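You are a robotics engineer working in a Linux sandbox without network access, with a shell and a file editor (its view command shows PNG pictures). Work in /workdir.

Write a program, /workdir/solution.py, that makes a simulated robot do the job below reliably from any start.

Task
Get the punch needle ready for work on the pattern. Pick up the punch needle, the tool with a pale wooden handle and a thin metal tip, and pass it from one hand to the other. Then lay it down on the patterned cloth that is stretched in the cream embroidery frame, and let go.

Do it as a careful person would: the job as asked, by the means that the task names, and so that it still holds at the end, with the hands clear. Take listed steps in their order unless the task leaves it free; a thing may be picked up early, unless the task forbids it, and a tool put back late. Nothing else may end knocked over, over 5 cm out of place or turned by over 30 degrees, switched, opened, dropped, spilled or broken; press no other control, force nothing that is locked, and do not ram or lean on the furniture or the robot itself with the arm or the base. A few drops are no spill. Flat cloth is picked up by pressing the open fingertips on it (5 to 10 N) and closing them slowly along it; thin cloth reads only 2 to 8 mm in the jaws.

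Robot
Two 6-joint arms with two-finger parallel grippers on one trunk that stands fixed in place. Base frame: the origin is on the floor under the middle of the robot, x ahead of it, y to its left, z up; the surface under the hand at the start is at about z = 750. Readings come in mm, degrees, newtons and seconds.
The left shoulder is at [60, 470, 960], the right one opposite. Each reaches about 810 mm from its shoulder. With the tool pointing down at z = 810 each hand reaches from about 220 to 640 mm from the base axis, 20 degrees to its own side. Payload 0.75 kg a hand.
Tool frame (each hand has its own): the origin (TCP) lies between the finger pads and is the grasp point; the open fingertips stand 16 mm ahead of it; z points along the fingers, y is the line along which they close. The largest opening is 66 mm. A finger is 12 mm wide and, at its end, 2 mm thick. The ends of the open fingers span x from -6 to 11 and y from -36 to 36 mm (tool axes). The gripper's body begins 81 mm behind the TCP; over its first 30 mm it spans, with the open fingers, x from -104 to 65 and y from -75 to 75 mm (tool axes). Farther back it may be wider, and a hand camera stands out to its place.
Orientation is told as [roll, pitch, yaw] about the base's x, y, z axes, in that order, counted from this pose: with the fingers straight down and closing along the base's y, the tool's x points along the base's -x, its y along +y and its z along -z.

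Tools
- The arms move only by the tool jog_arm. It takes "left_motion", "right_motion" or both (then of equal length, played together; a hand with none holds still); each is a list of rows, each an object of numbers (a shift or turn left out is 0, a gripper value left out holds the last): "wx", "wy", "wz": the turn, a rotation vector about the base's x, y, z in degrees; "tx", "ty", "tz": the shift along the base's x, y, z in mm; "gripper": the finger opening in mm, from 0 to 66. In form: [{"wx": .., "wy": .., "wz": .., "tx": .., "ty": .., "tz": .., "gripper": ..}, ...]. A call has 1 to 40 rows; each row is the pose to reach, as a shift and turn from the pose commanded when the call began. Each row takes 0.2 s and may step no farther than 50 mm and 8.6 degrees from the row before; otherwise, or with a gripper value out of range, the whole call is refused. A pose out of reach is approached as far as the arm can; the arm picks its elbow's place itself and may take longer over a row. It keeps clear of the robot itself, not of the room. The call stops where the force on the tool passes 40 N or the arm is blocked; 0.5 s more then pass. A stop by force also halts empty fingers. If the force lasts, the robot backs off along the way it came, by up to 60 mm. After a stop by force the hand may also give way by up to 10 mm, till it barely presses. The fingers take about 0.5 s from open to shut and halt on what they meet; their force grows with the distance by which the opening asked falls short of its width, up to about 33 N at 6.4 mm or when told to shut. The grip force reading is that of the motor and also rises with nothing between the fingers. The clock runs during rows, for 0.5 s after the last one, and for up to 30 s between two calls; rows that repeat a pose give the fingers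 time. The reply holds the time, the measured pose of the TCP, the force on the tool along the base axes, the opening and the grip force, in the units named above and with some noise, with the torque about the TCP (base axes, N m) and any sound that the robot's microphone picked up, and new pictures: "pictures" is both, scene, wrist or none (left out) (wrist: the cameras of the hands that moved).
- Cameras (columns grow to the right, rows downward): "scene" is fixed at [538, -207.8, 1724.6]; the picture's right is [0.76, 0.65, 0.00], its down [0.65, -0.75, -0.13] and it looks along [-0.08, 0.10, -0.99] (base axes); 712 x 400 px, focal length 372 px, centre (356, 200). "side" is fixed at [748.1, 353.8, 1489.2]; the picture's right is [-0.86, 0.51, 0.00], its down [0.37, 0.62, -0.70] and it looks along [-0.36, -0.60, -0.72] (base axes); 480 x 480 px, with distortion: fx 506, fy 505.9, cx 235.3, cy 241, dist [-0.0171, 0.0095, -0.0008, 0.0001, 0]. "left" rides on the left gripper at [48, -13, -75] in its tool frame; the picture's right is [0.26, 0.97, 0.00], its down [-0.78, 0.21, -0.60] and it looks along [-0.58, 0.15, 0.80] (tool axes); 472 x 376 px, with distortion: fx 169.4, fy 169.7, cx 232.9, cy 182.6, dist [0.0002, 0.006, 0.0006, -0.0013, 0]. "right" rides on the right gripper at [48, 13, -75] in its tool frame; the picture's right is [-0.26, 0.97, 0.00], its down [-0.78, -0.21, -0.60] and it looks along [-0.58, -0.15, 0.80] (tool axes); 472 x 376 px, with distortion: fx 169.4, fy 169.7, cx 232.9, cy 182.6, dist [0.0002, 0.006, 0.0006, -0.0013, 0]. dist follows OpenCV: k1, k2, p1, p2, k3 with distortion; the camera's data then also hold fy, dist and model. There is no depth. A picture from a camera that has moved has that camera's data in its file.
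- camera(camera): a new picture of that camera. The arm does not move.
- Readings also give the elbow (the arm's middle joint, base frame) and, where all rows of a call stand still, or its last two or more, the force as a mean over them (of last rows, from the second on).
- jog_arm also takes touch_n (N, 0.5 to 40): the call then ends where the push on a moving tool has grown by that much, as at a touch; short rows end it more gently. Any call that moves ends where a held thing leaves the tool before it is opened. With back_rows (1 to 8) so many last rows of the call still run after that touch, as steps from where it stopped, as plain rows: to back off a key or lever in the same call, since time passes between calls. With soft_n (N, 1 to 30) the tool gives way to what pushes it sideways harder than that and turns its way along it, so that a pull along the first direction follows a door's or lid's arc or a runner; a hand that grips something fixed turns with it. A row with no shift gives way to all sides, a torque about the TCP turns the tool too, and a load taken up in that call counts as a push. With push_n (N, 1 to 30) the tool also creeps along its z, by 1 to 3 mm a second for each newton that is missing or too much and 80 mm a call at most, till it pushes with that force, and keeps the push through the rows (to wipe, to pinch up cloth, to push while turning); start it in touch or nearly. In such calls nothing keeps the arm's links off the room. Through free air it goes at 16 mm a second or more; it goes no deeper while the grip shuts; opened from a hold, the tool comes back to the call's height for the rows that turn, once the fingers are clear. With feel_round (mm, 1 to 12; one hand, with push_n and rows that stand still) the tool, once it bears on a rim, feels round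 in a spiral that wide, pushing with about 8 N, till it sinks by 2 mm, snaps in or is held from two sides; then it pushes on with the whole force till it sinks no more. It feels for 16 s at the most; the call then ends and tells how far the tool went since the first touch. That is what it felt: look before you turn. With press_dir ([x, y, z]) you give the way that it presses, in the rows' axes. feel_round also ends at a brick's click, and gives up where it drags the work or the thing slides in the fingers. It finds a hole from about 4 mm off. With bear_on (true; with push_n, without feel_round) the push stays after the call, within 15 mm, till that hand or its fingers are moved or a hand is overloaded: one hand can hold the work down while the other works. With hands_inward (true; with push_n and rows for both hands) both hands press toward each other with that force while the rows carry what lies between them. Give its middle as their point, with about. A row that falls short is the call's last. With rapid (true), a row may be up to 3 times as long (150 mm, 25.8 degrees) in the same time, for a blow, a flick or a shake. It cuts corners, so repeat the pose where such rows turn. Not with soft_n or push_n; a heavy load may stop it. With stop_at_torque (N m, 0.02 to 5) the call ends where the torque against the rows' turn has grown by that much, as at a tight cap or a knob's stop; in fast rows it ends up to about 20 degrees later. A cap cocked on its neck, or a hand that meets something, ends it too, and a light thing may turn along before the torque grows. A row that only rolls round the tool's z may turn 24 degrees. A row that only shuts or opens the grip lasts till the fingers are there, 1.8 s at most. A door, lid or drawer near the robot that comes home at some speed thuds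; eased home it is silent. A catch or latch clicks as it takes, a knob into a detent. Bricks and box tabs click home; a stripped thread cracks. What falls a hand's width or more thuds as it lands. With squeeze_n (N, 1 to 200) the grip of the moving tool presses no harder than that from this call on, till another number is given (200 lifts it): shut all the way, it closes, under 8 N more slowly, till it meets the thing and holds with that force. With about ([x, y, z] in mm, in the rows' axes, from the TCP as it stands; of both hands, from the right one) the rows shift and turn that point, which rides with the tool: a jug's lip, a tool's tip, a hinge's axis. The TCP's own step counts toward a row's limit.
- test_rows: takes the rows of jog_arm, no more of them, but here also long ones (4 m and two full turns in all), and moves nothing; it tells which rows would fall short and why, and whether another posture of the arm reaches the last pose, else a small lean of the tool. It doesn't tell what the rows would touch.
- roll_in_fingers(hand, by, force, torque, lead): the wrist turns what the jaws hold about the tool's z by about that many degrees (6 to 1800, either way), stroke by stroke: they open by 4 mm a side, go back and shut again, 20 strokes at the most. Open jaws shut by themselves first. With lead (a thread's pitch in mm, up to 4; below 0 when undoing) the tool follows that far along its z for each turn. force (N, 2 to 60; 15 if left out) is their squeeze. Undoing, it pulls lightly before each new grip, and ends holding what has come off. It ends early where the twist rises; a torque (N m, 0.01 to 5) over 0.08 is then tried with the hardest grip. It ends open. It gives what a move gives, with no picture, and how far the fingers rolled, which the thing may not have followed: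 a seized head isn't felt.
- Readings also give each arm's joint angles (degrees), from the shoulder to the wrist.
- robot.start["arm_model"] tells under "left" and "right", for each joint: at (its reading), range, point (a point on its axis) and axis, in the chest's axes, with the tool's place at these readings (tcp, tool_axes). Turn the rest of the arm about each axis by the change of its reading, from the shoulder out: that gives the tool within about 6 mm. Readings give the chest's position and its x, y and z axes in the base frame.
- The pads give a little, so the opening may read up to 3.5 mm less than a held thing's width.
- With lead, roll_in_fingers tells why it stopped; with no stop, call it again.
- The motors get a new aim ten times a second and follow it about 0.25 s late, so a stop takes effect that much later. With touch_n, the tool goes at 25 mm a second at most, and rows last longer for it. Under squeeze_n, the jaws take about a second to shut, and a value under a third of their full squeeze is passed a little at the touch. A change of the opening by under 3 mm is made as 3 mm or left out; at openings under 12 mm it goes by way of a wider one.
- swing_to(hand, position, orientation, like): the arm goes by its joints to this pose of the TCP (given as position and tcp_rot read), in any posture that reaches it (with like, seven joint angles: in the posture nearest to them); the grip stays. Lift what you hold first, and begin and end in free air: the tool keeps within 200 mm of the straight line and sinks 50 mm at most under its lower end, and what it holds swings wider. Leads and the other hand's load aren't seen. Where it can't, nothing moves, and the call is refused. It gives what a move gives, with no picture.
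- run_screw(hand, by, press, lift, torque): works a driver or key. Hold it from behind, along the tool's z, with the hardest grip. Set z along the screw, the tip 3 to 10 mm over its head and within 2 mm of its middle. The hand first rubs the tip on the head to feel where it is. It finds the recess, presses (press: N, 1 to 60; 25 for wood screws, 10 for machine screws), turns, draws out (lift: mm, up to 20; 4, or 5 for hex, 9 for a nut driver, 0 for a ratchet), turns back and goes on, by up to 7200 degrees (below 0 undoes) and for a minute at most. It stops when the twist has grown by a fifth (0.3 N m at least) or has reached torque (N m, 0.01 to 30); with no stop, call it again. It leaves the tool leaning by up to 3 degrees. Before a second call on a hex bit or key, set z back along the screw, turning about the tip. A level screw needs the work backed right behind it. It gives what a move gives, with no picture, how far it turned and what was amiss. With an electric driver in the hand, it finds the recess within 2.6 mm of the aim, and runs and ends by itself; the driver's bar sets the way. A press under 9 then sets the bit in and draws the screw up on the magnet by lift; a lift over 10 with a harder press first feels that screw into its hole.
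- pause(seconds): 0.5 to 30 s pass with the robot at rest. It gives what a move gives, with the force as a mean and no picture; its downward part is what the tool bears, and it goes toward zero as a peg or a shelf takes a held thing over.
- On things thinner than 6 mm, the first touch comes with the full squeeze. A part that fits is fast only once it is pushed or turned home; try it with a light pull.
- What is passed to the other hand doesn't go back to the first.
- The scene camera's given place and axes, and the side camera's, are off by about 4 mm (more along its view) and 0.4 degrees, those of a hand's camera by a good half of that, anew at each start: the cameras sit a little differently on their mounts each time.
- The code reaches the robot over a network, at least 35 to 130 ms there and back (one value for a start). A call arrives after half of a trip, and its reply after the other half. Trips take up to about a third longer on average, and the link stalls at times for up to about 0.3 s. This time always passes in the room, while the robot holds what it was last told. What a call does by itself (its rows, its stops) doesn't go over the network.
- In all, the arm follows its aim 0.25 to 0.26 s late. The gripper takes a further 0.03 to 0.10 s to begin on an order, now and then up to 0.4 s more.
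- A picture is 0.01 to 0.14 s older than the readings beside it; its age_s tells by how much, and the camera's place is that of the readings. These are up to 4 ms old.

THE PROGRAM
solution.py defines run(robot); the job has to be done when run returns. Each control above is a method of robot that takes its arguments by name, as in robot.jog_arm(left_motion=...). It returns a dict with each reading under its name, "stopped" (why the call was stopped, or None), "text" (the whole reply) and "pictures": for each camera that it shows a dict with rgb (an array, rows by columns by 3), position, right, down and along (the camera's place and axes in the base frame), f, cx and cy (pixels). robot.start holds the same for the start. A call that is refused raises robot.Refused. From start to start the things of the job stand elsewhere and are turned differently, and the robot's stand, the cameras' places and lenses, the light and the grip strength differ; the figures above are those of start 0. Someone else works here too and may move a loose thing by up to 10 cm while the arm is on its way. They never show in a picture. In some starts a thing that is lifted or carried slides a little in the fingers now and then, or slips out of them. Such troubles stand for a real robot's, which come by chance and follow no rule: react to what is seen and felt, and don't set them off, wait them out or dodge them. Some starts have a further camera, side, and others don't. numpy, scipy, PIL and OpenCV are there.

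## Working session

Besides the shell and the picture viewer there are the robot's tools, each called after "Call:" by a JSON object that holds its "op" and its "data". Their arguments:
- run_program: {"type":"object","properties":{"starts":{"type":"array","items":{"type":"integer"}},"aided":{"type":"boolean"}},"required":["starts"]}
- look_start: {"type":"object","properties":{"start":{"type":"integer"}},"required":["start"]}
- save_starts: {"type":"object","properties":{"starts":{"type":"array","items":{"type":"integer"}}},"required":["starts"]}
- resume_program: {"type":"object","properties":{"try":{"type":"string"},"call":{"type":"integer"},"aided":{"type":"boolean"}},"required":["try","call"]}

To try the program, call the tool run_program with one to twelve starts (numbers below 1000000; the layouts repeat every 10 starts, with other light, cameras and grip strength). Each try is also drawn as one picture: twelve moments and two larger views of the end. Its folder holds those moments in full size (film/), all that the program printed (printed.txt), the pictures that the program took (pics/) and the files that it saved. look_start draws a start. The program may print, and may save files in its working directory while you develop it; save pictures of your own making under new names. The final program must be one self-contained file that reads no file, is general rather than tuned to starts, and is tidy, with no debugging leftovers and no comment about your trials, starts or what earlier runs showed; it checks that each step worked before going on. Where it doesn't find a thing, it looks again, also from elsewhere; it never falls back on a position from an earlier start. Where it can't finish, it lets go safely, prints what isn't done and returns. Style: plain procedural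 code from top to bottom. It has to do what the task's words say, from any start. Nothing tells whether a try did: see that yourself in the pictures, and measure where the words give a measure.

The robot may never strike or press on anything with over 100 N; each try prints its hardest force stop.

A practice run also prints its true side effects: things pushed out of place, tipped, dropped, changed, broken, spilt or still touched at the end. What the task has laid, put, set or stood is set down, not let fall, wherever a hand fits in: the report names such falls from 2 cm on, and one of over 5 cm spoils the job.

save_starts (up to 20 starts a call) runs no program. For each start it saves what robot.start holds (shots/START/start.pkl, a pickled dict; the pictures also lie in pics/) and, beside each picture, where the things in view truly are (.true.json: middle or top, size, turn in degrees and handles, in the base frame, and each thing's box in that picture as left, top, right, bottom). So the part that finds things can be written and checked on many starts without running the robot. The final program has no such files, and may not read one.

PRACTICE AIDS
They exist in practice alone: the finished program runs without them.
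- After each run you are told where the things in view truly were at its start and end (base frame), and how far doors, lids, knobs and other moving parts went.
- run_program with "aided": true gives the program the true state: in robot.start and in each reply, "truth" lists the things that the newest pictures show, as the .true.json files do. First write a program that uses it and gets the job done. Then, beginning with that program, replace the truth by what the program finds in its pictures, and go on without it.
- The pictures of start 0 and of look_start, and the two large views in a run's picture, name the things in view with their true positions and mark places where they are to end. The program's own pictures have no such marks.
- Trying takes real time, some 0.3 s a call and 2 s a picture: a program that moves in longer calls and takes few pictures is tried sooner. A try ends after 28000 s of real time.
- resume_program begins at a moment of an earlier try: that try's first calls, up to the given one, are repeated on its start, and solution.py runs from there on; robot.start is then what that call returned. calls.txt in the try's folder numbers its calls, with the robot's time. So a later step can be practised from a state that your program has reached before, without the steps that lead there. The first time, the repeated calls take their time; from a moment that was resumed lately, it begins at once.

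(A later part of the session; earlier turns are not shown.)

Call:
{"op": "run_program", "data": {"starts": [100,101,102,103,104,105,106,107,108,109,110,111]}}

```text
start 100: the program ran to its end; ended at 86 s after 51 calls; force stops 0; side effects: none; picture: runs/006_start100/film.png
truly, at the start (base frame, mm): punch needle middle [496.0, 45.0, 764.0], turned 151.0 degrees; stretched cloth top [553.0, -264.0, 810.0], turned -90.0 degrees; white yarn middle [556.0, 263.0, 753.0]; embroidery frame middle [555.0, -271.0, 787.0], turned -90.0 degrees
truly, at the end (base frame, mm): punch needle middle [516.0, -284.0, 824.0], turned 178.0 degrees; stretched cloth top [553.0, -264.0, 810.0], turned -90.0 degrees; embroidery frame middle [555.0, -270.0, 787.0], turned -90.0 degrees; pen pot middle [440.0, 475.0, 799.0], turned -90.0 degrees; white yarn middle [556.0, 263.0, 753.0]; dial middle [580.0, 475.0, 798.0], turned to 0.0 degrees (shut 0.0, open 355.0); kitchen timer middle [580.0, 475.0, 767.0], turned -70.0 degrees; yarn skein middle [755.0, 255.0, 798.0], turned -90.0 degrees
truly, parts that move: dial turns from 0 (shut) to 355 (open) degrees: 0 at the start, 0 to 0 on the way, 0 at the end
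Done: the needle was passed from hand to hand and lies on the pattern.

start 101: the program ran to its end; ended at 82 s after 49 calls; force stops 0; side effects: none; picture: runs/006_start101/film.png
truly, at the start (base frame, mm): punch needle middle [530.0, 60.0, 764.0], turned -46.0 degrees; stretched cloth top [553.0, -314.0, 810.0], turned -90.0 degrees; embroidery frame middle [555.0, -321.0, 787.0], turned -90.0 degrees; white yarn middle [556.0, 213.0, 753.0]; pen pot middle [440.0, 425.0, 799.0], turned -90.0 degrees; dial middle [580.0, 425.0, 798.0], turned to 0.0 degrees (shut 0.0, open 355.0)
truly, at the end (base frame, mm): punch needle middle [559.0, -324.0, 824.0], turned -4.0 degrees; stretched cloth top [553.0, -314.0, 810.0], turned -90.0 degrees; pen pot middle [440.0, 425.0, 799.0], turned -90.0 degrees; embroidery frame middle [555.0, -321.0, 787.0], turned -90.0 degrees; dial middle [580.0, 425.0, 798.0], turned to 0.0 degrees (shut 0.0, open 355.0); white yarn middle [556.0, 213.0, 753.0]; kitchen timer middle [580.0, 425.0, 767.0], turned -70.0 degrees; yarn skein middle [755.0, 205.0, 798.0], turned -90.0 degrees
truly, parts that move: dial turns from 0 (shut) to 355 (open) degrees: 0 at the start, 0 to 0 on the way, 0 at the end
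Done: the needle was passed from hand to hand and lies on the pattern.

start 102: the program ran to its end; ended at 107 s after 67 calls; force stops 0; side effects: none; picture: runs/006_start102/film.png
truly, at the start (base frame, mm): punch needle middle [552.0, 162.0, 764.0], turned 34.0 degrees; stretched cloth top [553.0, -314.0, 810.0], turned -90.0 degrees; embroidery frame middle [555.0, -321.0, 787.0], turned -90.0 degrees; white yarn middle [556.0, 213.0, 753.0]; pen pot middle [440.0, 425.0, 799.0], turned -90.0 degrees
truly, at the end (base frame, mm): punch needle middle [555.0, -314.0, 824.0], turned -4.0 degrees; stretched cloth top [553.0, -315.0, 810.0], turned -90.0 degrees; pen pot middle [440.0, 425.0, 799.0], turned -90.0 degrees; embroidery frame middle [555.0, -321.0, 787.0], turned -90.0 degrees; dial middle [580.0, 425.0, 798.0], turned to 0.0 degrees (shut 0.0, open 355.0); white yarn middle [556.0, 213.0, 753.0]; kitchen timer middle [580.0, 425.0, 767.0], turned -70.0 degrees; yarn skein middle [755.0, 205.0, 798.0], turned -90.0 degrees
truly, parts that move: dial turns from 0 (shut) to 355 (open) degrees: 0 at the start, 0 to 0 on the way, 0 at the end
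The needle was not picked up; looking again.
Done: the needle was passed from hand to hand and lies on the pattern.

start 103: the program ran to its end; ended at 84 s after 48 calls; force stops 0; side effects: none; picture: runs/006_start103/film.png
truly, at the start (base frame, mm): punch needle middle [431.0, 109.0, 764.0], turned -82.0 degrees; stretched cloth top [503.0, -264.0, 810.0], turned -90.0 degrees; embroidery frame middle [505.0, -270.0, 787.0], turned -90.0 degrees; white yarn middle [506.0, 263.0, 753.0]; marker pen middle [670.0, 69.0, 759.0], turned -90.0 degrees; pen pot middle [390.0, 475.0, 799.0], turned -90.0 degrees
truly, at the end (base frame, mm): punch needle middle [507.0, -275.0, 824.0], turned 1.0 degrees; stretched cloth top [503.0, -264.0, 810.0], turned -90.0 degrees; embroidery frame middle [505.0, -270.0, 787.0], turned -90.0 degrees; pen pot middle [390.0, 475.0, 799.0], turned -90.0 degrees; white yarn middle [506.0, 263.0, 753.0]; dial middle [530.0, 475.0, 798.0], turned to 0.0 degrees (shut 0.0, open 355.0); kitchen timer middle [530.0, 475.0, 767.0], turned -70.0 degrees; yarn skein middle [705.0, 255.0, 798.0], turned -90.0 degrees
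truly, parts that move: dial turns from 0 (shut) to 355 (open) degrees: 0 at the start, 0 to 0 on the way, 0 at the end
Done: the needle was passed from hand to hand and lies on the pattern.

start 104: the program ran to its end; ended at 89 s after 52 calls; force stops 0; side effects: none; picture: runs/006_start104/film.png
truly, at the start (base frame, mm): punch needle middle [395.0, 64.0, 764.0], turned 114.0 degrees; stretched cloth top [553.0, -264.0, 810.0], turned -90.0 degrees; embroidery frame middle [555.0, -271.0, 787.0], turned -90.0 degrees; white yarn middle [556.0, 263.0, 753.0]
truly, at the end (base frame, mm): punch needle middle [519.0, -286.0, 824.0], turned -177.0 degrees; stretched cloth top [553.0, -264.0, 810.0], turned -90.0 degrees; pen pot middle [440.0, 475.0, 799.0], turned -90.0 degrees; embroidery frame middle [555.0, -271.0, 787.0], turned -90.0 degrees; white yarn middle [556.0, 263.0, 753.0]; yarn skein middle [755.0, 255.0, 798.0], turned -90.0 degrees
truly, parts that move: dial turns from 0 (shut) to 355 (open) degrees: 0 at the start, 0 to 0 on the way, 0 at the end
Done: the needle was passed from hand to hand and lies on the pattern.

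start 105: the program ran to its end; ended at 84 s after 50 calls; force stops 0; side effects: none; picture: runs/006_start105/film.png
truly, at the start (base frame, mm): punch needle middle [475.0, 116.0, 764.0], turned -165.0 degrees; stretched cloth top [553.0, -314.0, 810.0], turned -90.0 degrees; white yarn middle [556.0, 213.0, 753.0]; embroidery frame middle [555.0, -321.0, 787.0], turned -90.0 degrees; pen pot middle [440.0, 425.0, 799.0], turned -90.0 degrees; dial middle [580.0, 425.0, 798.0], turned to 0.0 degrees (shut 0.0, open 355.0)
truly, at the end (base frame, mm): punch needle middle [527.0, -324.0, 824.0], turned 178.0 degrees; stretched cloth top [553.0, -314.0, 810.0], turned -90.0 degrees; pen pot middle [440.0, 425.0, 799.0], turned -90.0 degrees; embroidery frame middle [555.0, -320.0, 787.0], turned -90.0 degrees; dial middle [580.0, 425.0, 798.0], turned to 0.0 degrees (shut 0.0, open 355.0); white yarn middle [556.0, 213.0, 753.0]; kitchen timer middle [580.0, 425.0, 767.0], turned -70.0 degrees; yarn skein middle [755.0, 205.0, 798.0], turned -90.0 degrees
truly, parts that move: dial turns from 0 (shut) to 355 (open) degrees: 0 at the start, 0 to 0 on the way, 0 at the end
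Done: the needle was passed from hand to hand and lies on the pattern.

start 106: the program ran to its end; ended at 82 s after 49 calls; force stops 0; side effects: none; picture: runs/006_start106/film.png
truly, at the start (base frame, mm): punch needle middle [431.0, 126.0, 764.0], turned 160.0 degrees; stretched cloth top [503.0, -314.0, 810.0], turned -90.0 degrees; white yarn middle [506.0, 213.0, 753.0]; embroidery frame middle [505.0, -321.0, 787.0], turned -90.0 degrees; pen pot middle [390.0, 425.0, 799.0], turned -90.0 degrees; dial middle [530.0, 425.0, 798.0], turned to 0.0 degrees (shut 0.0, open 355.0); marker pen middle [670.0, 19.0, 759.0], turned -90.0 degrees; kitchen timer middle [530.0, 425.0, 767.0], turned -70.0 degrees; yarn skein middle [705.0, 205.0, 798.0], turned -90.0 degrees
truly, at the end (base frame, mm): punch needle middle [515.0, -317.0, 824.0], turned -179.0 degrees; stretched cloth top [503.0, -315.0, 810.0], turned -90.0 degrees; pen pot middle [390.0, 425.0, 799.0], turned -90.0 degrees; embroidery frame middle [505.0, -321.0, 787.0], turned -90.0 degrees; dial middle [530.0, 425.0, 798.0], turned to 0.0 degrees (shut 0.0, open 355.0); white yarn middle [506.0, 213.0, 753.0]; yarn skein middle [705.0, 205.0, 798.0], turned -90.0 degrees
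truly, parts that move: dial turns from 0 (shut) to 355 (open) degrees: 0 at the start, 0 to 0 on the way, 0 at the end
Done: the needle was passed from hand to hand and lies on the pattern.

start 107: the program ran to its end; ended at 77 s after 47 calls; force stops 0; side effects: none; picture: runs/006_start107/film.png
truly, at the start (base frame, mm): punch needle middle [444.0, 141.0, 764.0], turned 165.0 degrees; stretched cloth top [503.0, -264.0, 810.0], turned -90.0 degrees; embroidery frame middle [505.0, -271.0, 787.0], turned -90.0 degrees; white yarn middle [506.0, 263.0, 753.0]; pen pot middle [390.0, 475.0, 799.0], turned -90.0 degrees; marker pen middle [670.0, 69.0, 759.0], turned -90.0 degrees
truly, at the end (base frame, mm): punch needle middle [502.0, -272.0, 824.0], turned -179.0 degrees; stretched cloth top [503.0, -264.0, 810.0], turned -90.0 degrees; embroidery frame middle [505.0, -271.0, 787.0], turned -90.0 degrees; pen pot middle [390.0, 475.0, 799.0], turned -90.0 degrees; white yarn middle [506.0, 263.0, 753.0]; dial middle [530.0, 475.0, 798.0], turned to 0.0 degrees (shut 0.0, open 355.0); yarn skein middle [705.0, 255.0, 798.0], turned -90.0 degrees
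truly, parts that move: dial turns from 0 (shut) to 355 (open) degrees: 0 at the start, 0 to 0 on the way, 0 at the end
Done: the needle was passed from hand to hand and lies on the pattern.

start 108: the program ran to its end; ended at 96 s after 54 calls; force stops 0; side effects: none; picture: runs/006_start108/film.png
truly, at the start (base frame, mm): punch needle middle [544.0, 135.0, 764.0], turned 92.0 degrees; stretched cloth top [603.0, -264.0, 810.0], turned -90.0 degrees; pen pot middle [490.0, 475.0, 799.0], turned -90.0 degrees; embroidery frame middle [605.0, -270.0, 787.0], turned -90.0 degrees; dial middle [630.0, 475.0, 798.0], turned to 0.0 degrees (shut 0.0, open 355.0)
truly, at the end (base frame, mm): punch needle middle [559.0, -277.0, 824.0], turned -176.0 degrees; stretched cloth top [603.0, -264.0, 810.0], turned -90.0 degrees; pen pot middle [490.0, 475.0, 799.0], turned -90.0 degrees; embroidery frame middle [605.0, -270.0, 787.0], turned -90.0 degrees; white yarn middle [606.0, 263.0, 753.0]; dial middle [630.0, 475.0, 798.0], turned to 0.0 degrees (shut 0.0, open 355.0); kitchen timer middle [630.0, 475.0, 767.0], turned -70.0 degrees
truly, parts that move: dial turns from 0 (shut) to 355 (open) degrees: 0 at the start, 0 to 0 on the way, 0 at the end
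Done: the needle was passed from hand to hand and lies on the pattern.

start 109: the program ran to its end; ended at 87 s after 53 calls; force stops 0; side effects: none; picture: runs/006_start109/film.png
truly, at the start (base frame, mm): punch needle middle [557.0, 114.0, 764.0], turned 118.0 degrees; stretched cloth top [553.0, -264.0, 810.0], turned -90.0 degrees; embroidery frame middle [555.0, -271.0, 787.0], turned -90.0 degrees; white yarn middle [556.0, 263.0, 753.0]
truly, at the end (base frame, mm): punch needle middle [507.0, -290.0, 824.0], turned 179.0 degrees; stretched cloth top [553.0, -265.0, 810.0], turned -90.0 degrees; embroidery frame middle [555.0, -271.0, 787.0], turned -90.0 degrees; pen pot middle [440.0, 475.0, 799.0], turned -90.0 degrees; white yarn middle [556.0, 263.0, 753.0]; dial middle [580.0, 475.0, 798.0], turned to 0.0 degrees (shut 0.0, open 355.0); kitchen timer middle [580.0, 475.0, 767.0], turned -70.0 degrees; yarn skein middle [755.0, 255.0, 798.0], turned -90.0 degrees
truly, parts that move: dial turns from 0 (shut) to 355 (open) degrees: 0 at the start, 0 to 0 on the way, 0 at the end
Done: the needle was passed from hand to hand and lies on the pattern.

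start 110: the program ran to its end; ended at 86 s after 50 calls; force stops 0; side effects: none; picture: runs/006_start110/film.png
truly, at the start (base frame, mm): punch needle middle [496.0, 45.0, 764.0], turned 151.0 degrees; stretched cloth top [553.0, -264.0, 810.0], turned -90.0 degrees; embroidery frame middle [555.0, -271.0, 787.0], turned -90.0 degrees; white yarn middle [556.0, 263.0, 753.0]
truly, at the end (base frame, mm): punch needle middle [514.0, -287.0, 824.0], turned 179.0 degrees; stretched cloth top [553.0, -264.0, 810.0], turned -90.0 degrees; embroidery frame middle [555.0, -270.0, 787.0], turned -90.0 degrees; pen pot middle [440.0, 475.0, 799.0], turned -90.0 degrees; white yarn middle [556.0, 263.0, 753.0]; dial middle [580.0, 475.0, 798.0], turned to 0.0 degrees (shut 0.0, open 355.0); kitchen timer middle [580.0, 475.0, 767.0], turned -70.0 degrees; yarn skein middle [755.0, 255.0, 798.0], turned -90.0 degrees
truly, parts that move: dial turns from 0 (shut) to 355 (open) degrees: 0 at the start, 0 to 0 on the way, 0 at the end
Done: the needle was passed from hand to hand and lies on the pattern.

start 111: the program ran to its end; ended at 85 s after 50 calls; force stops 0; side effects: none; picture: runs/006_start111/film.png
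truly, at the start (base frame, mm): punch needle middle [530.0, 60.0, 764.0], turned -46.0 degrees; stretched cloth top [553.0, -314.0, 810.0], turned -90.0 degrees; embroidery frame middle [555.0, -321.0, 787.0], turned -90.0 degrees; pen pot middle [440.0, 425.0, 799.0], turned -90.0 degrees; dial middle [580.0, 425.0, 798.0], turned to 0.0 degrees (shut 0.0, open 355.0); kitchen timer middle [580.0, 425.0, 767.0], turned -70.0 degrees
truly, at the end (base frame, mm): punch needle middle [552.0, -324.0, 824.0], turned -1.0 degrees; stretched cloth top [553.0, -315.0, 810.0], turned -90.0 degrees; pen pot middle [440.0, 425.0, 799.0], turned -90.0 degrees; embroidery frame middle [555.0, -321.0, 787.0], turned -90.0 degrees; dial middle [580.0, 425.0, 798.0], turned to 0.0 degrees (shut 0.0, open 355.0); white yarn middle [556.0, 213.0, 753.0]; kitchen timer middle [580.0, 425.0, 767.0], turned -70.0 degrees; yarn skein middle [755.0, 205.0, 798.0], turned -90.0 degrees
truly, parts that move: dial turns from 0 (shut) to 355 (open) degrees: 0 at the start, 0 to 0 on the way, 0 at the end
Done: the needle was passed from hand to hand and lies on the pattern.
```

```bash
cd /workdir/dev; python3 summ.py 006
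```

```text
start100 t85 F24  S0.86 l0.66 l0.52 l0.47 low(-5,F6) H(-17,z1,p24,w16) H(-12,z-3,p27,w16) r0.41 r0.54 H(23,z5,p0,w12) low(-4,F8) S0.81 | Done: the needle was passed 
start101 t82 F21  S0.92 l0.71 l0.65 l0.64 low(-5,F4) H(-23,z5,p21,w11) H(-11,z-4,p33,w11) r0.50 r0.44 H(22,z6,p5,w16) low(-5,F7) S0.77 | Done: the needle was passed 
start102 t107 F23  S0.88 l0.75 l0.71 l0.65 low(-4,F7) STOP[pick_up/set_jaws t25.4: 3 (left hand): the held thing left the tool; the comman] S0.91 l0.77 l0.71 l0.67 low(-4,F5) H(-14,z4,p-1,w11) H(-14,z4,p-1,w11) r0.48 r0.44 H(20,z4,p9,w16) low(-3,F6) S0.80 | The needle was not picked up Done: the needle was passed 
start103 t84 F25  S0.85 l0.81 l0.77 l0.74 low(-6,F6) H(-15,z1,p-3,w9) H(-16,z2,p-2,w9) r0.49 r0.49 H(26,z7,p-7,w17) low(-2,F7) S0.69 | Done: the needle was passed 
start104 t89 F21  S0.88 l0.83 l0.81 l0.80 low(-4,F7) H(-21,z4,p-0,w15) H(-22,z4,p-1,w15) r0.51 r0.51 H(22,z6,p1,w11) low(-5,F6) S0.80 | Done: the needle was passed 
start105 t83 F24  S0.89 l0.85 l0.84 l0.83 low(-6,F5) H(-22,z3,p-1,w16) H(-22,z8,p-11,w16) r0.51 r0.52 H(21,z4,p-1,w9) low(-6,F8) S0.48 S0.84 | Done: the needle was passed 
start106 t82 F18  S0.86 l0.83 l0.80 l0.76 low(-7,F9) H(-24,z1,p-1,w15) H(-22,z-0,p8,w15) r0.37 r0.45 H(21,z6,p1,w9) low(-4,F5) S0.80 | Done: the needle was passed 
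start107 t77 F22  S0.88 l0.84 l0.81 l0.76 low(-6,F4) H(-21,z2,p-2,w16) H(-21,z3,p0,w15) r0.54 r0.56 H(21,z7,p-2,w12) low(-4,F7) S0.77 | Done: the needle was passed 
start108 t96 F25  S0.81 l0.66 l0.57 l0.52 low(-2,F8) H(-22,z2,p16,w16) H(-15,z-4,p28,w16) r0.52 r0.53 H(22,z5,p4,w11) low(-3,F8) S0.84 | Done: the needle was passed 
start109 t87 F32  S0.87 l0.53 l0.46 l0.40 low(-3,F8) H(-22,z5,p18,w16) H(-18,z4,p18,w16) r0.44 r0.55 H(22,z8,p-8,w10) low(-8,F2) S0.72 | Done: the needle was passed 
start110 t85 F24  S0.91 l0.61 l0.49 l0.42 low(-2,F8) H(-21,z4,p23,w16) H(-20,z8,p20,w17) r0.50 r0.51 H(23,z6,p-1,w11) low(-6,F6) S0.86 | Done: the needle was passed 
start111 t85 F24  S0.86 l0.66 l0.61 l0.54 low(-5,F6) H(-21,z1,p17,w11) H(-19,z0,p24,w11) r0.55 r0.47 H(23,z6,p-1,w17) low(-4,F9) S0.82 | Done: the needle was passed 
```

```bash
cd /workdir; cat dev/main.py
```

```text
"""Pick up the punch needle, pass it to the other hand and lay it on the framed cloth.

Lengths are in mm in the base frame. A needle pose is (middle of the handle, direction of the
metal tip); a hand pose is (TCP, matrix whose columns are the tool's axes). The dict `now` always
holds the robot's latest readings.
"""
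import itertools

import cv2
import numpy as np
from scipy.spatial.transform import Rotation

UP = np.array([0.0, 0.0, 1.0])
TABLE_Z = 750.0
CLOTH_Z = TABLE_Z + 60
RIM_Z = TABLE_Z + 75
CLUTTER_Z = TABLE_Z + 100
CARRY_Z = RIM_Z + 50
CLEAR_Z = TABLE_Z + 240
FRAME_HALF, CLOTH_HALF, PATTERN_HALF = 235.0, 190.0, 150.0
PLAN_CORNERS = np.array([(150, -800), (1000, 800)])
MAP_CELL = 6

# The turned handle: (distance from its middle toward the metal tip, radius).
HANDLE = np.array([
    (-45, 11.5), (-43.5, 12.2), (-38, 12.1), (-35, 10), (-32, 7.5), (-28, 6.3), (-23, 6),
    (-17, 6.2), (-10, 7), (-3, 8.3), (4, 9.8), (10, 10.3), (15, 9.8), (20, 8.5), (25, 7.5),
    (29, 7.6), (32, 8.8), (35, 11.5), (37, 14.3), (39, 15), (41.5, 14.8), (43, 12),
    (43.5, 7.2), (49, 6.3), (50.5, 4)])
NEEDLE_ENDS = np.array([-54.0, 85.0])
NECK = 22.0            # a neck lies this far to each side of the middle: one for each hand
LYING_HEIGHT = 14.0

SHOULDERS = {"left": np.array([60.0, 470.0, 960.0]), "right": np.array([60.0, -470.0, 960.0])}
ARM_LINK, HAND_LENGTH = 303.0, 200.0
PINCH = np.array([2.0, 0.0, 4.0])    # where the handle's axis belongs in the jaws (tool axes)
OPEN = 52


# ---------------------------------------------------------------- geometry

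def unit(v):
    v = np.asarray(v, float)
    return v / np.maximum(np.linalg.norm(v, axis=-1, keepdims=True), 1e-9)


def at_height(point, z):
    return np.array([point[0], point[1], z], float)


def level(direction):
    return unit(at_height(direction, 0))


def heading(degrees):
    return np.array([np.cos(np.radians(degrees)), np.sin(np.radians(degrees)), 0])


def hand_pose(now, hand):
    turn = Rotation.from_euler("xyz", now[hand + "_tcp_rot"], degrees=True).as_matrix()
    return np.array(now[hand + "_position"], float), turn @ np.diag([-1.0, 1.0, -1.0])


def tool_axes(ahead, fingers):
    """Axes of a hand that closes across a rod along `ahead`, its camera looking that way."""
    closing = unit(np.cross(ahead, fingers))
    return np.column_stack([np.cross(closing, fingers), closing, fingers])


def leaning_axes(ahead, pitch, roll):
    """tool_axes with the fingers rolled about the rod from downward, then pitched ahead."""
    below = unit(np.cross(ahead, np.cross(ahead, UP)))
    rolled = Rotation.from_rotvec(roll * ahead, degrees=True).apply(below)
    return tool_axes(ahead, np.cos(np.radians(pitch)) * rolled + np.sin(np.radians(pitch)) * ahead)


def pinch_pose(point, axes, gap=0.0):
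    """The hand pose that has point in its jaws, or that stands gap short of it."""
    return point - axes @ (PINCH + [0, 0, gap]), axes


def ahead_along(axis, axes):
    """That one of the needle's two directions which leads away from the hand's camera."""
    return -axis if axis @ axes[:, 0] > 0 else axis


def into_hand(needle, pose):
    return (needle[0] - pose[0]) @ pose[1], needle[1] @ pose[1]


def out_of_hand(held, pose):
    return pose[0] + pose[1] @ held[0], pose[1] @ held[1]


def arm_posture(hand, pose):
    """How far the wrist is from the shoulder, and its bend and twist in degrees."""
    position, axes = pose
    wrist = position - HAND_LENGTH * axes[:, 2] - SHOULDERS[hand]
    stretch, outward = np.linalg.norm(wrist), level(wrist)
    slope = np.arcsin(wrist[2] / stretch) - np.arccos(min(stretch / (2 * ARM_LINK), 1))
    bend = np.arccos(np.clip(axes[:, 2] @ (np.cos(slope) * outward + np.sin(slope) * UP), -1, 1))
    sideways = np.cross(UP, outward)
    twist = np.arctan2(-axes[:, 0] @ sideways, axes[:, 1] @ sideways)
    return stretch, np.degrees(bend), np.degrees(twist)


# ---------------------------------------------------------------- seeing

def project(picture, points):
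    """Pixel columns and rows of points; far outside the picture if not in front of the lens."""
    axes = np.array([picture["right"], picture["down"], picture["along"]], float)
    seen = (points - np.asarray(picture["position"], float)) @ axes.T
    depth = np.maximum(seen[..., 2], 1e-3)
    x, y = np.clip(seen[..., 0] / depth, -3, 3), np.clip(seen[..., 1] / depth, -3, 3)
    if picture.get("dist") is not None:
        k1, k2, p1, p2, k3 = picture["dist"]
        r2 = x * x + y * y
        gain = 1 + r2 * (k1 + r2 * (k2 + r2 * k3))
        x, y = (x * gain + 2 * p1 * x * y + p2 * (r2 + 2 * x * x),
                y * gain + 2 * p2 * x * y + p1 * (r2 + 2 * y * y))
    return (picture["cx"] + picture["f"] * x - 0.5,
            picture["cy"] + picture.get("fy", picture["f"]) * y - 0.5)


def sample(picture, layers, points):
    """Values of image layers at a two-dimensional array of points, zero outside the picture."""
    columns, rows = project(picture, points)
    return cv2.remap(layers, columns.astype(np.float32), rows.astype(np.float32), cv2.INTER_LINEAR)


def colour_layers(picture):
    """Per pixel, 0 to 1: is it wood, is it lit (not the black robot), is it pale like the cloth.

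    The ratio of red to blue puts the wood between the cloth and the orange table in light and
    shade alike. Both ends are measured in the picture, which removes its colour cast.
    """
    rgb = cv2.GaussianBlur(np.asarray(picture["rgb"], np.float32), (0, 0), 0.7)
    red, green, blue = np.moveaxis(rgb, -1, 0)
    warmth = np.log((red + 8) / (blue + 8))
    light = red / max(np.percentile(red, 90), 1)
    orange = warmth[(light > 0.4) & (warmth > 0.9) & (green > 1.4 * blue)]
    white = warmth[(light > 0.6) & (warmth < 0.5)]
    cloth = np.median(white) if white.size > 5000 else 0.1
    table = np.median(orange) if orange.size > 5000 else cloth + 1.1
    if white.size <= 5000:
        cloth = table - 1.1
    tone = (warmth - cloth) / (table - cloth)
    lit = np.interp(light, [0.3, 0.42], [0, 1])
    wood = np.interp(tone, [0.03, 0.38, 0.5, 1.1], [0, 1, 1, 0]) * lit
    pale = (tone < 0.25) & (light > 0.55)
    return np.dstack([wood, lit, pale]).astype(np.float32)


def handle_outline(middle, axis, eye):
    """The handle's silhouette and its outward normals, in the plane of the axis that faces eye."""
    along = (eye - middle) @ axis
    away = max(np.linalg.norm(np.cross(eye - middle, axis)), 30)
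    station = np.linspace(HANDLE[0, 0], HANDLE[-1, 0], 190)[:, None]
    radius = np.interp(station, *HANDLE.T)
    angle = np.linspace(0, np.pi, 41)
    spread = away / (away - radius * np.cos(angle))
    s, w = (along + (station - along) * spread).ravel(), (radius * np.sin(angle) * spread).ravel()
    half = np.zeros(121)
    np.maximum.at(half, np.rint(120 * (s - s.min()) / np.ptp(s)).astype(int), w)
    s = np.r_[s.min(), np.linspace(s.min(), s.max(), 121), s.max()]
    w = np.r_[0, half, 0]
    length = np.r_[0, np.cumsum(np.hypot(np.diff(s), np.diff(w)))]
    marks = np.linspace(1.5, length[-1] - 1.5, 40)
    before, at, after = (np.c_[np.interp(marks + d, length, s), np.interp(marks + d, length, w)]
                         for d in (-1.5, 0, 1.5))
    normal = unit(after - before)[:, ::-1] * [-1, 1]
    return np.r_[at, at[::-1] * [1, -1]], np.r_[normal, normal[::-1] * [1, -1]]


def outline_match(picture, layers, middles, axes, margin):
    """For each pose, the evidence that wood ends at its silhouette: 1 if it does all round.

    Stretches of the silhouette count by their length in the picture, hidden ones neither way.
    """
    eye = np.asarray(picture["position"], float)
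    points, normals = handle_outline(middles.mean(0), unit(axes.mean(0)), eye)
    pixel = np.linalg.norm(middles.mean(0) - eye) / picture["f"]
    plane = np.stack([axes, unit(np.cross(axes, eye - middles))], 1)
    length = np.hypot(*np.gradient(project(picture, middles[:, None] + points @ plane), axis=2))
    length = np.clip(length, 1e-3, 8 / pixel)
    evidence = 0
    for reach in (max(margin / 2, 0.8 * pixel), max(margin, 1.6 * pixel)):
        inner, outer = (sample(picture, layers, middles[:, None] + (points + d * normals) @ plane)
                        for d in (-min(reach, 5), reach))
        step = np.tanh(2.5 * (inner[..., 0] - outer[..., 0]))
        evidence = evidence + (step - 0.25) / 1.5 * inner[..., 1] * outer[..., 1]
    return (evidence * length).sum(1) / length.sum(1).mean()


def fit_needle(picture, layers, guesses, shifts, turns):
    """The best (match, needle pose) found by a narrowing random search around each guess.

    The rows of shifts (mm) and turns (rotation vectors, degrees) span a guess's uncertainty.
    """
    random = np.random.default_rng(0)
    free = len(shifts) + len(turns)
    fits = []
    for middle, axis in guesses:
        mean, spread = np.zeros(free), np.eye(free)
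        for margin in np.geomspace(7, 1.5, 16):
            draws = random.multivariate_normal(mean, spread, 1200 if margin > 6 else 300)
            middles = middle + draws[:, :len(shifts)] @ shifts
            axes = Rotation.from_rotvec(draws[:, len(shifts):] @ turns, degrees=True).apply(axis)
            match = outline_match(picture, layers, middles, axes, margin)
            match -= 0.004 * (draws ** 2).sum(1)
            best = np.argsort(-match)[:30]
            steps = draws[best] - mean
            mean, spread = draws[best].mean(0), 0.25 * spread + 0.75 * steps.T @ steps / len(best)
        fits.append((match.max(), (middles[best].mean(0), unit(axes[best].mean(0)))))
    return max(fits, key=lambda fit: fit[0])


def plan_places(cell, z):
    """A level grid of points over the workplace."""
    (x0, y0), (x1, y1) = PLAN_CORNERS
    x, y = np.mgrid[x0:x1:cell, y0:y1:cell]
    return np.dstack([x, y, np.full(x.shape, float(z))])


def from_frame_middle(offsets, side):
    """Half the side of the smallest square, turned like the frame, that holds each offset."""
    return np.maximum(np.abs(offsets @ side), np.abs(offsets @ np.cross(UP, side)))


def map_workplace(pictures):
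    """The big pale square's middle and turn, with a map of heights; None if it isn't seen."""
    places = plan_places(MAP_CELL, CLOTH_Z - 10)
    views = [sample(picture, colour_layers(picture), places) for picture in pictures]
    pale = np.clip(sum(2 * view[..., 2] - view[..., 1] for view in views), -1, 1)
    offsets = places[:121, :121] - places[60, 60]
    sides = [heading(degrees) for degrees in range(-45, 45, 3)]
    squares = [from_frame_middle(offsets, side) < FRAME_HALF for side in sides]
    responses = np.array([cv2.filter2D(pale, -1, square / square.sum(),
                                       borderType=cv2.BORDER_CONSTANT) for square in squares])
    best = responses.max((1, 2)).argmax()
    if responses.max() < 0.45:
        return None
    middle = at_height(places[responses[best] > responses.max() - 0.01].mean(0), CLOTH_Z)
    distance = from_frame_middle(places - middle, sides[best])
    clutter = cv2.morphologyEx(np.uint8(pale > 0.5), cv2.MORPH_OPEN, np.ones((5, 5)))
    heights = np.select([distance < CLOTH_HALF, distance < FRAME_HALF + 5,
                         (clutter > 0) & (distance > FRAME_HALF + 40)],
                        [CLOTH_Z, RIM_Z, CLUTTER_Z], TABLE_Z)
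    return {"cloth": middle, "side": sides[best], "heights": heights}


def height_under(workplace, points):
    heights = workplace["heights"]
    cells = np.rint((points[..., :2] - PLAN_CORNERS[0]) / MAP_CELL).astype(int)
    cells = np.clip(cells, 0, np.array(heights.shape) - 1)
    return heights[cells[..., 0], cells[..., 1]]


def search_needle(picture, workplace):
    """The best (match, needle pose) anywhere on the table or in the frame."""
    cell = 3
    layers = colour_layers(picture)
    axes = [heading(degrees) for degrees in range(0, 180, 10)]
    fits = [(0, None)]
    for surface_z in (TABLE_Z, CLOTH_Z):
        places = plan_places(cell, surface_z + LYING_HEIGHT)
        wood = sample(picture, layers, places)[..., 0]
        offsets = places[:41, :41] - places[20, 20]
        responses = []
        for axis in axes:
            s, w = np.abs(offsets @ axis), np.abs(offsets @ np.cross(UP, axis))
            core, flanks = (s < 45) & (w < 7), (s < 50) & (w > 14) & (w < 22)
            responses.append(cv2.filter2D(wood, -1, core / core.sum() - flanks / flanks.sum()))
        response, axis_at = np.max(responses, 0), np.argmax(responses, 0)
        framed = from_frame_middle(places - workplace["cloth"], workplace["side"]) < FRAME_HALF
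        response[framed != (surface_z == CLOTH_Z)] = 0
        for _ in range(4):
            peak = np.unravel_index(response.argmax(), response.shape)
            if response[peak] < 0.3:
                break
            guesses = [(places[peak], way * axes[axis_at[peak]]) for way in (1, -1)]
            fits.append(fit_needle(picture, layers, guesses, np.diag([8, 8, 4]), [8 * UP]))
            response[np.linalg.norm(places - places[peak], axis=-1) < 50] = 0
    return max(fits, key=lambda fit: fit[0])


def photograph(robot, camera):
    return robot.camera(camera=camera)["pictures"][camera]


def fixed_cameras(robot):
    return [camera for camera in ("scene", "side") if camera in robot.start["pictures"]]


def see_near(robot, hand, guesses, millimetres, degrees):
    """(match, needle pose) from a new picture of this hand's camera."""
    picture = photograph(robot, hand)
    across = level(np.cross(UP, guesses[0][1]))
    turns = degrees * np.array([across, np.cross(guesses[0][1], across)])
    return fit_needle(picture, colour_layers(picture), guesses, millimetres * np.eye(3), turns)


def see_in_hand(robot, now, hand, held):
    """The needle's pose in the tool's axes, measured anew because it may have slid."""
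    picture = photograph(robot, hand)
    pose = hand_pose(now, hand)
    x, y, z = pose[1].T
    between_jaws = out_of_hand((held[0] * [1, 0, 1], unit(held[1] * [1, 0, 1])), pose)
    match, needle = fit_needle(picture, colour_layers(picture), [between_jaws] * 4,
                               [7 * x, 2 * y, 5 * z], [8 * y, 2 * z])
    return into_hand(needle if match > 0.2 else between_jaws, pose)


# ---------------------------------------------------------------- moving

def jog(robot, now, rows, **options):
    """Play rows, given per hand; tells whether they ran to their end."""
    now.update(robot.jog_arm(**{hand + "_motion": rows[hand] for hand in rows}, **options))
    return not now["stopped"]


def move(robot, now, goals, pace=35, opening=None):
    """Take hands smoothly to their goal poses, by at most pace mm a row.

    The way is measured from where they are read to be, which makes up for the joints' sag.
    """
    ways = {}
    for hand, (position, axes) in goals.items():
        here, turned = hand_pose(now, hand)
        turn = Rotation.from_matrix(axes @ turned.T).as_rotvec(degrees=True)
        ways[hand] = np.r_[position - here, turn]
    steps = max(max(np.linalg.norm(way[:3]) / pace, np.linalg.norm(way[3:]) / 8)
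                for way in ways.values())
    time = np.linspace(0, 1, int(np.clip(np.ceil(1.5 * steps), 2, 38)) + 1)[1:]
    shares = np.r_[time * time * (3 - 2 * time), 1, 1]
    jaws = {} if opening is None else {"gripper": opening}
    keys = ("tx", "ty", "tz", "wx", "wy", "wz")
    return jog(robot, now, {hand: [dict(zip(keys, (share * way).tolist()), **jaws)
                                   for share in shares] for hand, way in ways.items()})


def settle(robot, now, goals, within, pace=35, opening=None):
    """move, repeated for the hands that friction leaves short; tells whether all arrived."""
    for _ in range(4):
        if not move(robot, now, goals, pace, opening):
            return False
        goals = {hand: goal for hand, goal in goals.items()
                 if np.linalg.norm(goal[0] - hand_pose(now, hand)[0]) > within}
        if not goals:
            return True
        pace = min(pace, 12)
    return all(np.linalg.norm(goal[0] - hand_pose(now, hand)[0]) < 2 * within + 3
               for hand, goal in goals.items())


def travel(robot, now, hand, goal, opening=None):
    """Go to a distant pose, by way of the untwisted wrist where the turn is a large one."""
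    here = hand_pose(now, hand)
    if abs(arm_posture(hand, goal)[2] - arm_posture(hand, here)[2]) > 140:
        between = (here[0] + goal[0]) / 2
        between[2] = max(here[0][2], goal[0][2])
        untwisted = leaning_axes(level(between - SHOULDERS[hand]), 20, 0)
        if not move(robot, now, {hand: (between, untwisted)}, opening=opening):
            return False
    return settle(robot, now, {hand: goal}, 15, opening=opening)


def withdraw(robot, now, hand, distance):
    """Draw the hand back along its fingers."""
    position, axes = hand_pose(now, hand)
    return settle(robot, now, {hand: (position - distance * axes[:, 2], axes)}, 25, pace=20)


def set_jaws(robot, now, hand, opening, rows=4):
    """Open or shut the jaws gradually."""
    widths = np.clip(np.linspace(now[hand + "_gripper_width"], opening, rows + 1)[1:], 0, 66)
    jog(robot, now, {hand: [{"gripper": width} for width in widths.tolist() + [opening] * 2]})


def holds(now, hand):
    return 4 < now[hand + "_gripper_width"] < 33 and now[hand + "_grasp_force"] > 5


def lower(robot, now, hand, goal, opening=None):
    """Go down in small steps till a surface bears the hand, as it should at about goal.

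    Joint friction reads as an upward force too, so the higher the hand still is, the larger
    the rise that counts as a touch.
    """
    friction = max(now[hand + "_force"][2], 4.5)
    for _ in range(25):
        height = hand_pose(now, hand)[0][2] - goal[0][2]
        force = now[hand + "_force"][2]
        if force - friction > min(2 + 0.5 * height, 8) or height < -8:
            return True
        if height > 10 and force < friction + 1.5:
            friction = max(friction, force)
        step = np.clip(height - 12, 3.5, 10)
        if not move(robot, now, {hand: (goal[0] + (height - step) * UP, goal[1])}, 6, opening):
            return False
    return False


def rest_pose(hand, swing=25):
    """A pose high up in front of the hand's shoulder, swung inward by so many degrees."""
    outward = heading(-swing * np.sign(SHOULDERS[hand][1]))
    return at_height(SHOULDERS[hand] + 370 * outward, CLEAR_Z + 40), leaning_axes(heading(0), 0, 0)


# ---------------------------------------------------------------- the steps of the job

def find_workplace(robot, now):
    """Map the workplace; if the frame is hidden, swing the arms aside and look again."""
    for swing in (None, 25, 45):
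        if swing:
            move(robot, now, {hand: rest_pose(hand, swing) for hand in SHOULDERS})
        cameras = fixed_cameras(robot) + (list(SHOULDERS) if swing else [])
        workplace = map_workplace([photograph(robot, camera) for camera in cameras])
        if workplace:
            return workplace
    return None


def find_needle(robot, now, hand, workplace):
    """Look for the lying needle with one camera after another, then from other arm poses."""
    fits = []
    for swing in (None, 25, 45):
        if swing:
            for arm in SHOULDERS:
                travel(robot, now, arm, rest_pose(arm, swing), OPEN)
        for camera in fixed_cameras(robot) + [hand]:
            fits.append(search_needle(photograph(robot, camera), workplace))
            if fits[-1][0] > 0.68:
                return fits[-1][1]
    match, needle = max(fits, key=lambda fit: fit[0])
    return needle if match > 0.4 else None


def plan_grip(hand, needle, workplace):
    """Tool axes for taking the nearer neck: as upright as reach and the things around allow."""
    corners = np.array([(x, way * y, z) for way in (1, -1) for x, y, z in (
        (0, 40, -10), (-15, 58, -35), (15, 58, -35), (-35, 75, -81), (35, 75, -81),
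        (-104, 30, -81), (65, 30, -81))])
    plans = []
    for way, pitch, roll in itertools.product((1, -1), range(-15, 46, 5), range(-45, 46, 5)):
        ahead = way * level(needle[1])
        pose = pinch_pose(needle[0] - NECK * ahead, leaning_axes(ahead, pitch, roll))
        stretch, bend, twist = arm_posture(hand, pose)
        points = pose[0] + corners @ pose[1].T
        room = np.min(points[:, 2] - height_under(workplace, points))
        strains = [roll / 22, pitch / 30, twist / 130, max(abs(twist) - 135, 0) / 5,
                   max(stretch - 530, 0) / 22, max(25 - bend, 0) / 8, max(15 - room, 0) / 7]
        plans.append((np.sum(np.square(strains)), pose[1]))
    return min(plans, key=lambda plan: plan[0])[1]


def pick_up(robot, now, hand, needle, workplace):
    """Close in on the needle by sight, grip and lift it. Returns its pose in the hand, or None."""
    def neck_pose(gap):
        ahead = ahead_along(needle[1], axes)
        return pinch_pose(needle[0] - NECK * ahead, tool_axes(ahead, axes[:, 2]), gap)

    axes = plan_grip(hand, needle, workplace)
    if not travel(robot, now, hand, neck_pose(105), OPEN):
        return None
    for gap in (55, 25, None):
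        guesses = [needle, needle] + [(needle[0], -needle[1])] * (gap == 55)
        match, needle = see_near(robot, hand, guesses, 10 if gap == 55 else 6, 6)
        if match < 0.3:
            return None
        if gap and not settle(robot, now, {hand: neck_pose(gap)}, gap / 5, pace=14):
            return None
    goal = neck_pose(3)
    if not lower(robot, now, hand, goal, opening=38):
        return None
    held = into_hand(needle, hand_pose(now, hand))
    set_jaws(robot, now, hand, 0)
    if not holds(now, hand):
        return None
    position, axes = hand_pose(now, hand)
    settle(robot, now, {hand: (at_height(position, CARRY_Z), axes)}, 25, pace=20)
    return see_in_hand(robot, now, hand, held) if holds(now, hand) else None


def pass_over(robot, now, giver, taker, held, workplace):
    """Offer the free neck between the arms and take it with the other hand.

    The giver opens only once the taker holds. Returns the needle's pose in the taker, or None.
    """
    side = np.sign(SHOULDERS[giver][1])
    pitch = np.degrees(np.arcsin(ahead_along(held[1], np.eye(3))[2]))
    ahead = heading(-side * pitch / 2)
    meeting = np.array([np.clip(workplace["cloth"][0] - 115, 380, 490), 10 * side, CARRY_Z])
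    offering, taking = leaning_axes(ahead, pitch, -75 * side), leaning_axes(ahead, 0, 45 * side)
    if not (travel(robot, now, giver, (meeting - offering @ held[0], offering))
            and holds(now, giver)):
        return None
    held = see_in_hand(robot, now, giver, held)
    needle = out_of_hand(held, hand_pose(now, giver))
    gripped_at = (PINCH - held[0]) @ ahead_along(held[1], np.eye(3))
    station = max(NECK, gripped_at + 34)

    def neck_pose(gap):
        free_end = ahead_along(needle[1], taking)
        return pinch_pose(needle[0] + station * free_end, tool_axes(free_end, taking[:, 2]), gap)

    if not travel(robot, now, taker, neck_pose(80), OPEN):
        return None
    for gap, doubt in ((45, 13), (0, 5)):
        match, needle = see_near(robot, taker, [needle] * 4, doubt, 7)
        if match < 0.2 or not holds(now, giver):
            return None
        if not settle(robot, now, {taker: neck_pose(gap)}, 3 + gap / 10, pace=12):
            return None
    held = into_hand(needle, hand_pose(now, taker))
    set_jaws(robot, now, taker, 0)
    if not (holds(now, taker) and holds(now, giver)):
        return None
    set_jaws(robot, now, giver, 66)
    withdraw(robot, now, giver, 90)
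    return held


def lay_down(robot, now, hand, held, spot, workplace):
    """Set the needle down level with its middle over spot and let go; False if it got lost."""
    def resting_pose():
        pitch = np.degrees(np.arcsin(ahead_along(held[1], np.eye(3))[2]))
        axes = leaning_axes(heading(0), pitch, 0)
        centre = held[0] + NEEDLE_ENDS.mean() * held[1]
        position = at_height(spot, height_under(workplace, spot) + LYING_HEIGHT) - axes @ centre
        too_far = np.clip(arm_posture(hand, (position, axes))[0] - 530, 0, 55)
        return position - too_far * level(position - SHOULDERS[hand]), axes

    position, axes = resting_pose()
    travel(robot, now, hand, (at_height(position, CARRY_Z), axes))
    if not holds(now, hand):
        return False
    held = see_in_hand(robot, now, hand, held)
    position, axes = resting_pose()
    settle(robot, now, {hand: (position + 28 * UP, axes)}, 20, pace=12)
    if not (holds(now, hand) and lower(robot, now, hand, (position, axes)) and holds(now, hand)):
        return False
    set_jaws(robot, now, hand, 42, rows=6)
    withdraw(robot, now, hand, 130)
    return True


def lies_on_pattern(needle, workplace):
    ends = needle[0] + NEEDLE_ENDS[:, None] * needle[1]
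    return from_frame_middle(ends - workplace["cloth"], workplace["side"]).max() < PATTERN_HALF


def back_off(robot, now, hand):
    """Open an empty hand and take it out of the way."""
    set_jaws(robot, now, hand, 45)
    if hand_pose(now, hand)[0][2] < CLEAR_Z - 50:
        withdraw(robot, now, hand, 110)


def run(robot):
    now = dict(robot.start)
    workplace = find_workplace(robot, now)
    if workplace is None:
        print("Not done: the embroidery frame was not found, so the needle was left alone.")
        return
    taker, giver = sorted(SHOULDERS, key=lambda h: np.linalg.norm(SHOULDERS[h] - workplace["cloth"]))
    move(robot, now, {taker: rest_pose(taker)})

    hand = giver
    for _ in range(8):
        needle = find_needle(robot, now, hand, workplace)
        if needle is None:
            break
        held = pick_up(robot, now, hand, needle, workplace)
        if held is None:
            print("The needle was not picked up; looking again.")
            back_off(robot, now, hand)
            continue

        if hand == giver:
            for _ in range(3):
                taken = pass_over(robot, now, giver, taker, held, workplace)
                if taken:
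                    break
                back_off(robot, now, taker)
                if not holds(now, giver):
                    break
            if taken is None:
                print("The needle was not passed; starting over.")
                travel(robot, now, taker, rest_pose(taker))
                if not (holds(now, giver) and lay_down(robot, now, giver, held, needle[0], workplace)):
                    back_off(robot, now, giver)
                continue
            hand, held = taker, taken

        workplace = map_workplace([photograph(robot, c) for c in fixed_cameras(robot)]) or workplace
        laid = lay_down(robot, now, taker, held, workplace["cloth"], workplace)
        if not laid:
            back_off(robot, now, taker)
        move(robot, now, {arm: rest_pose(arm) for arm in SHOULDERS})
        if laid:
            needle = find_needle(robot, now, taker, workplace)
            if needle and lies_on_pattern(needle, workplace):
                print("Done: the needle was passed from hand to hand and lies on the pattern.")
                return
    print("Not done")
```

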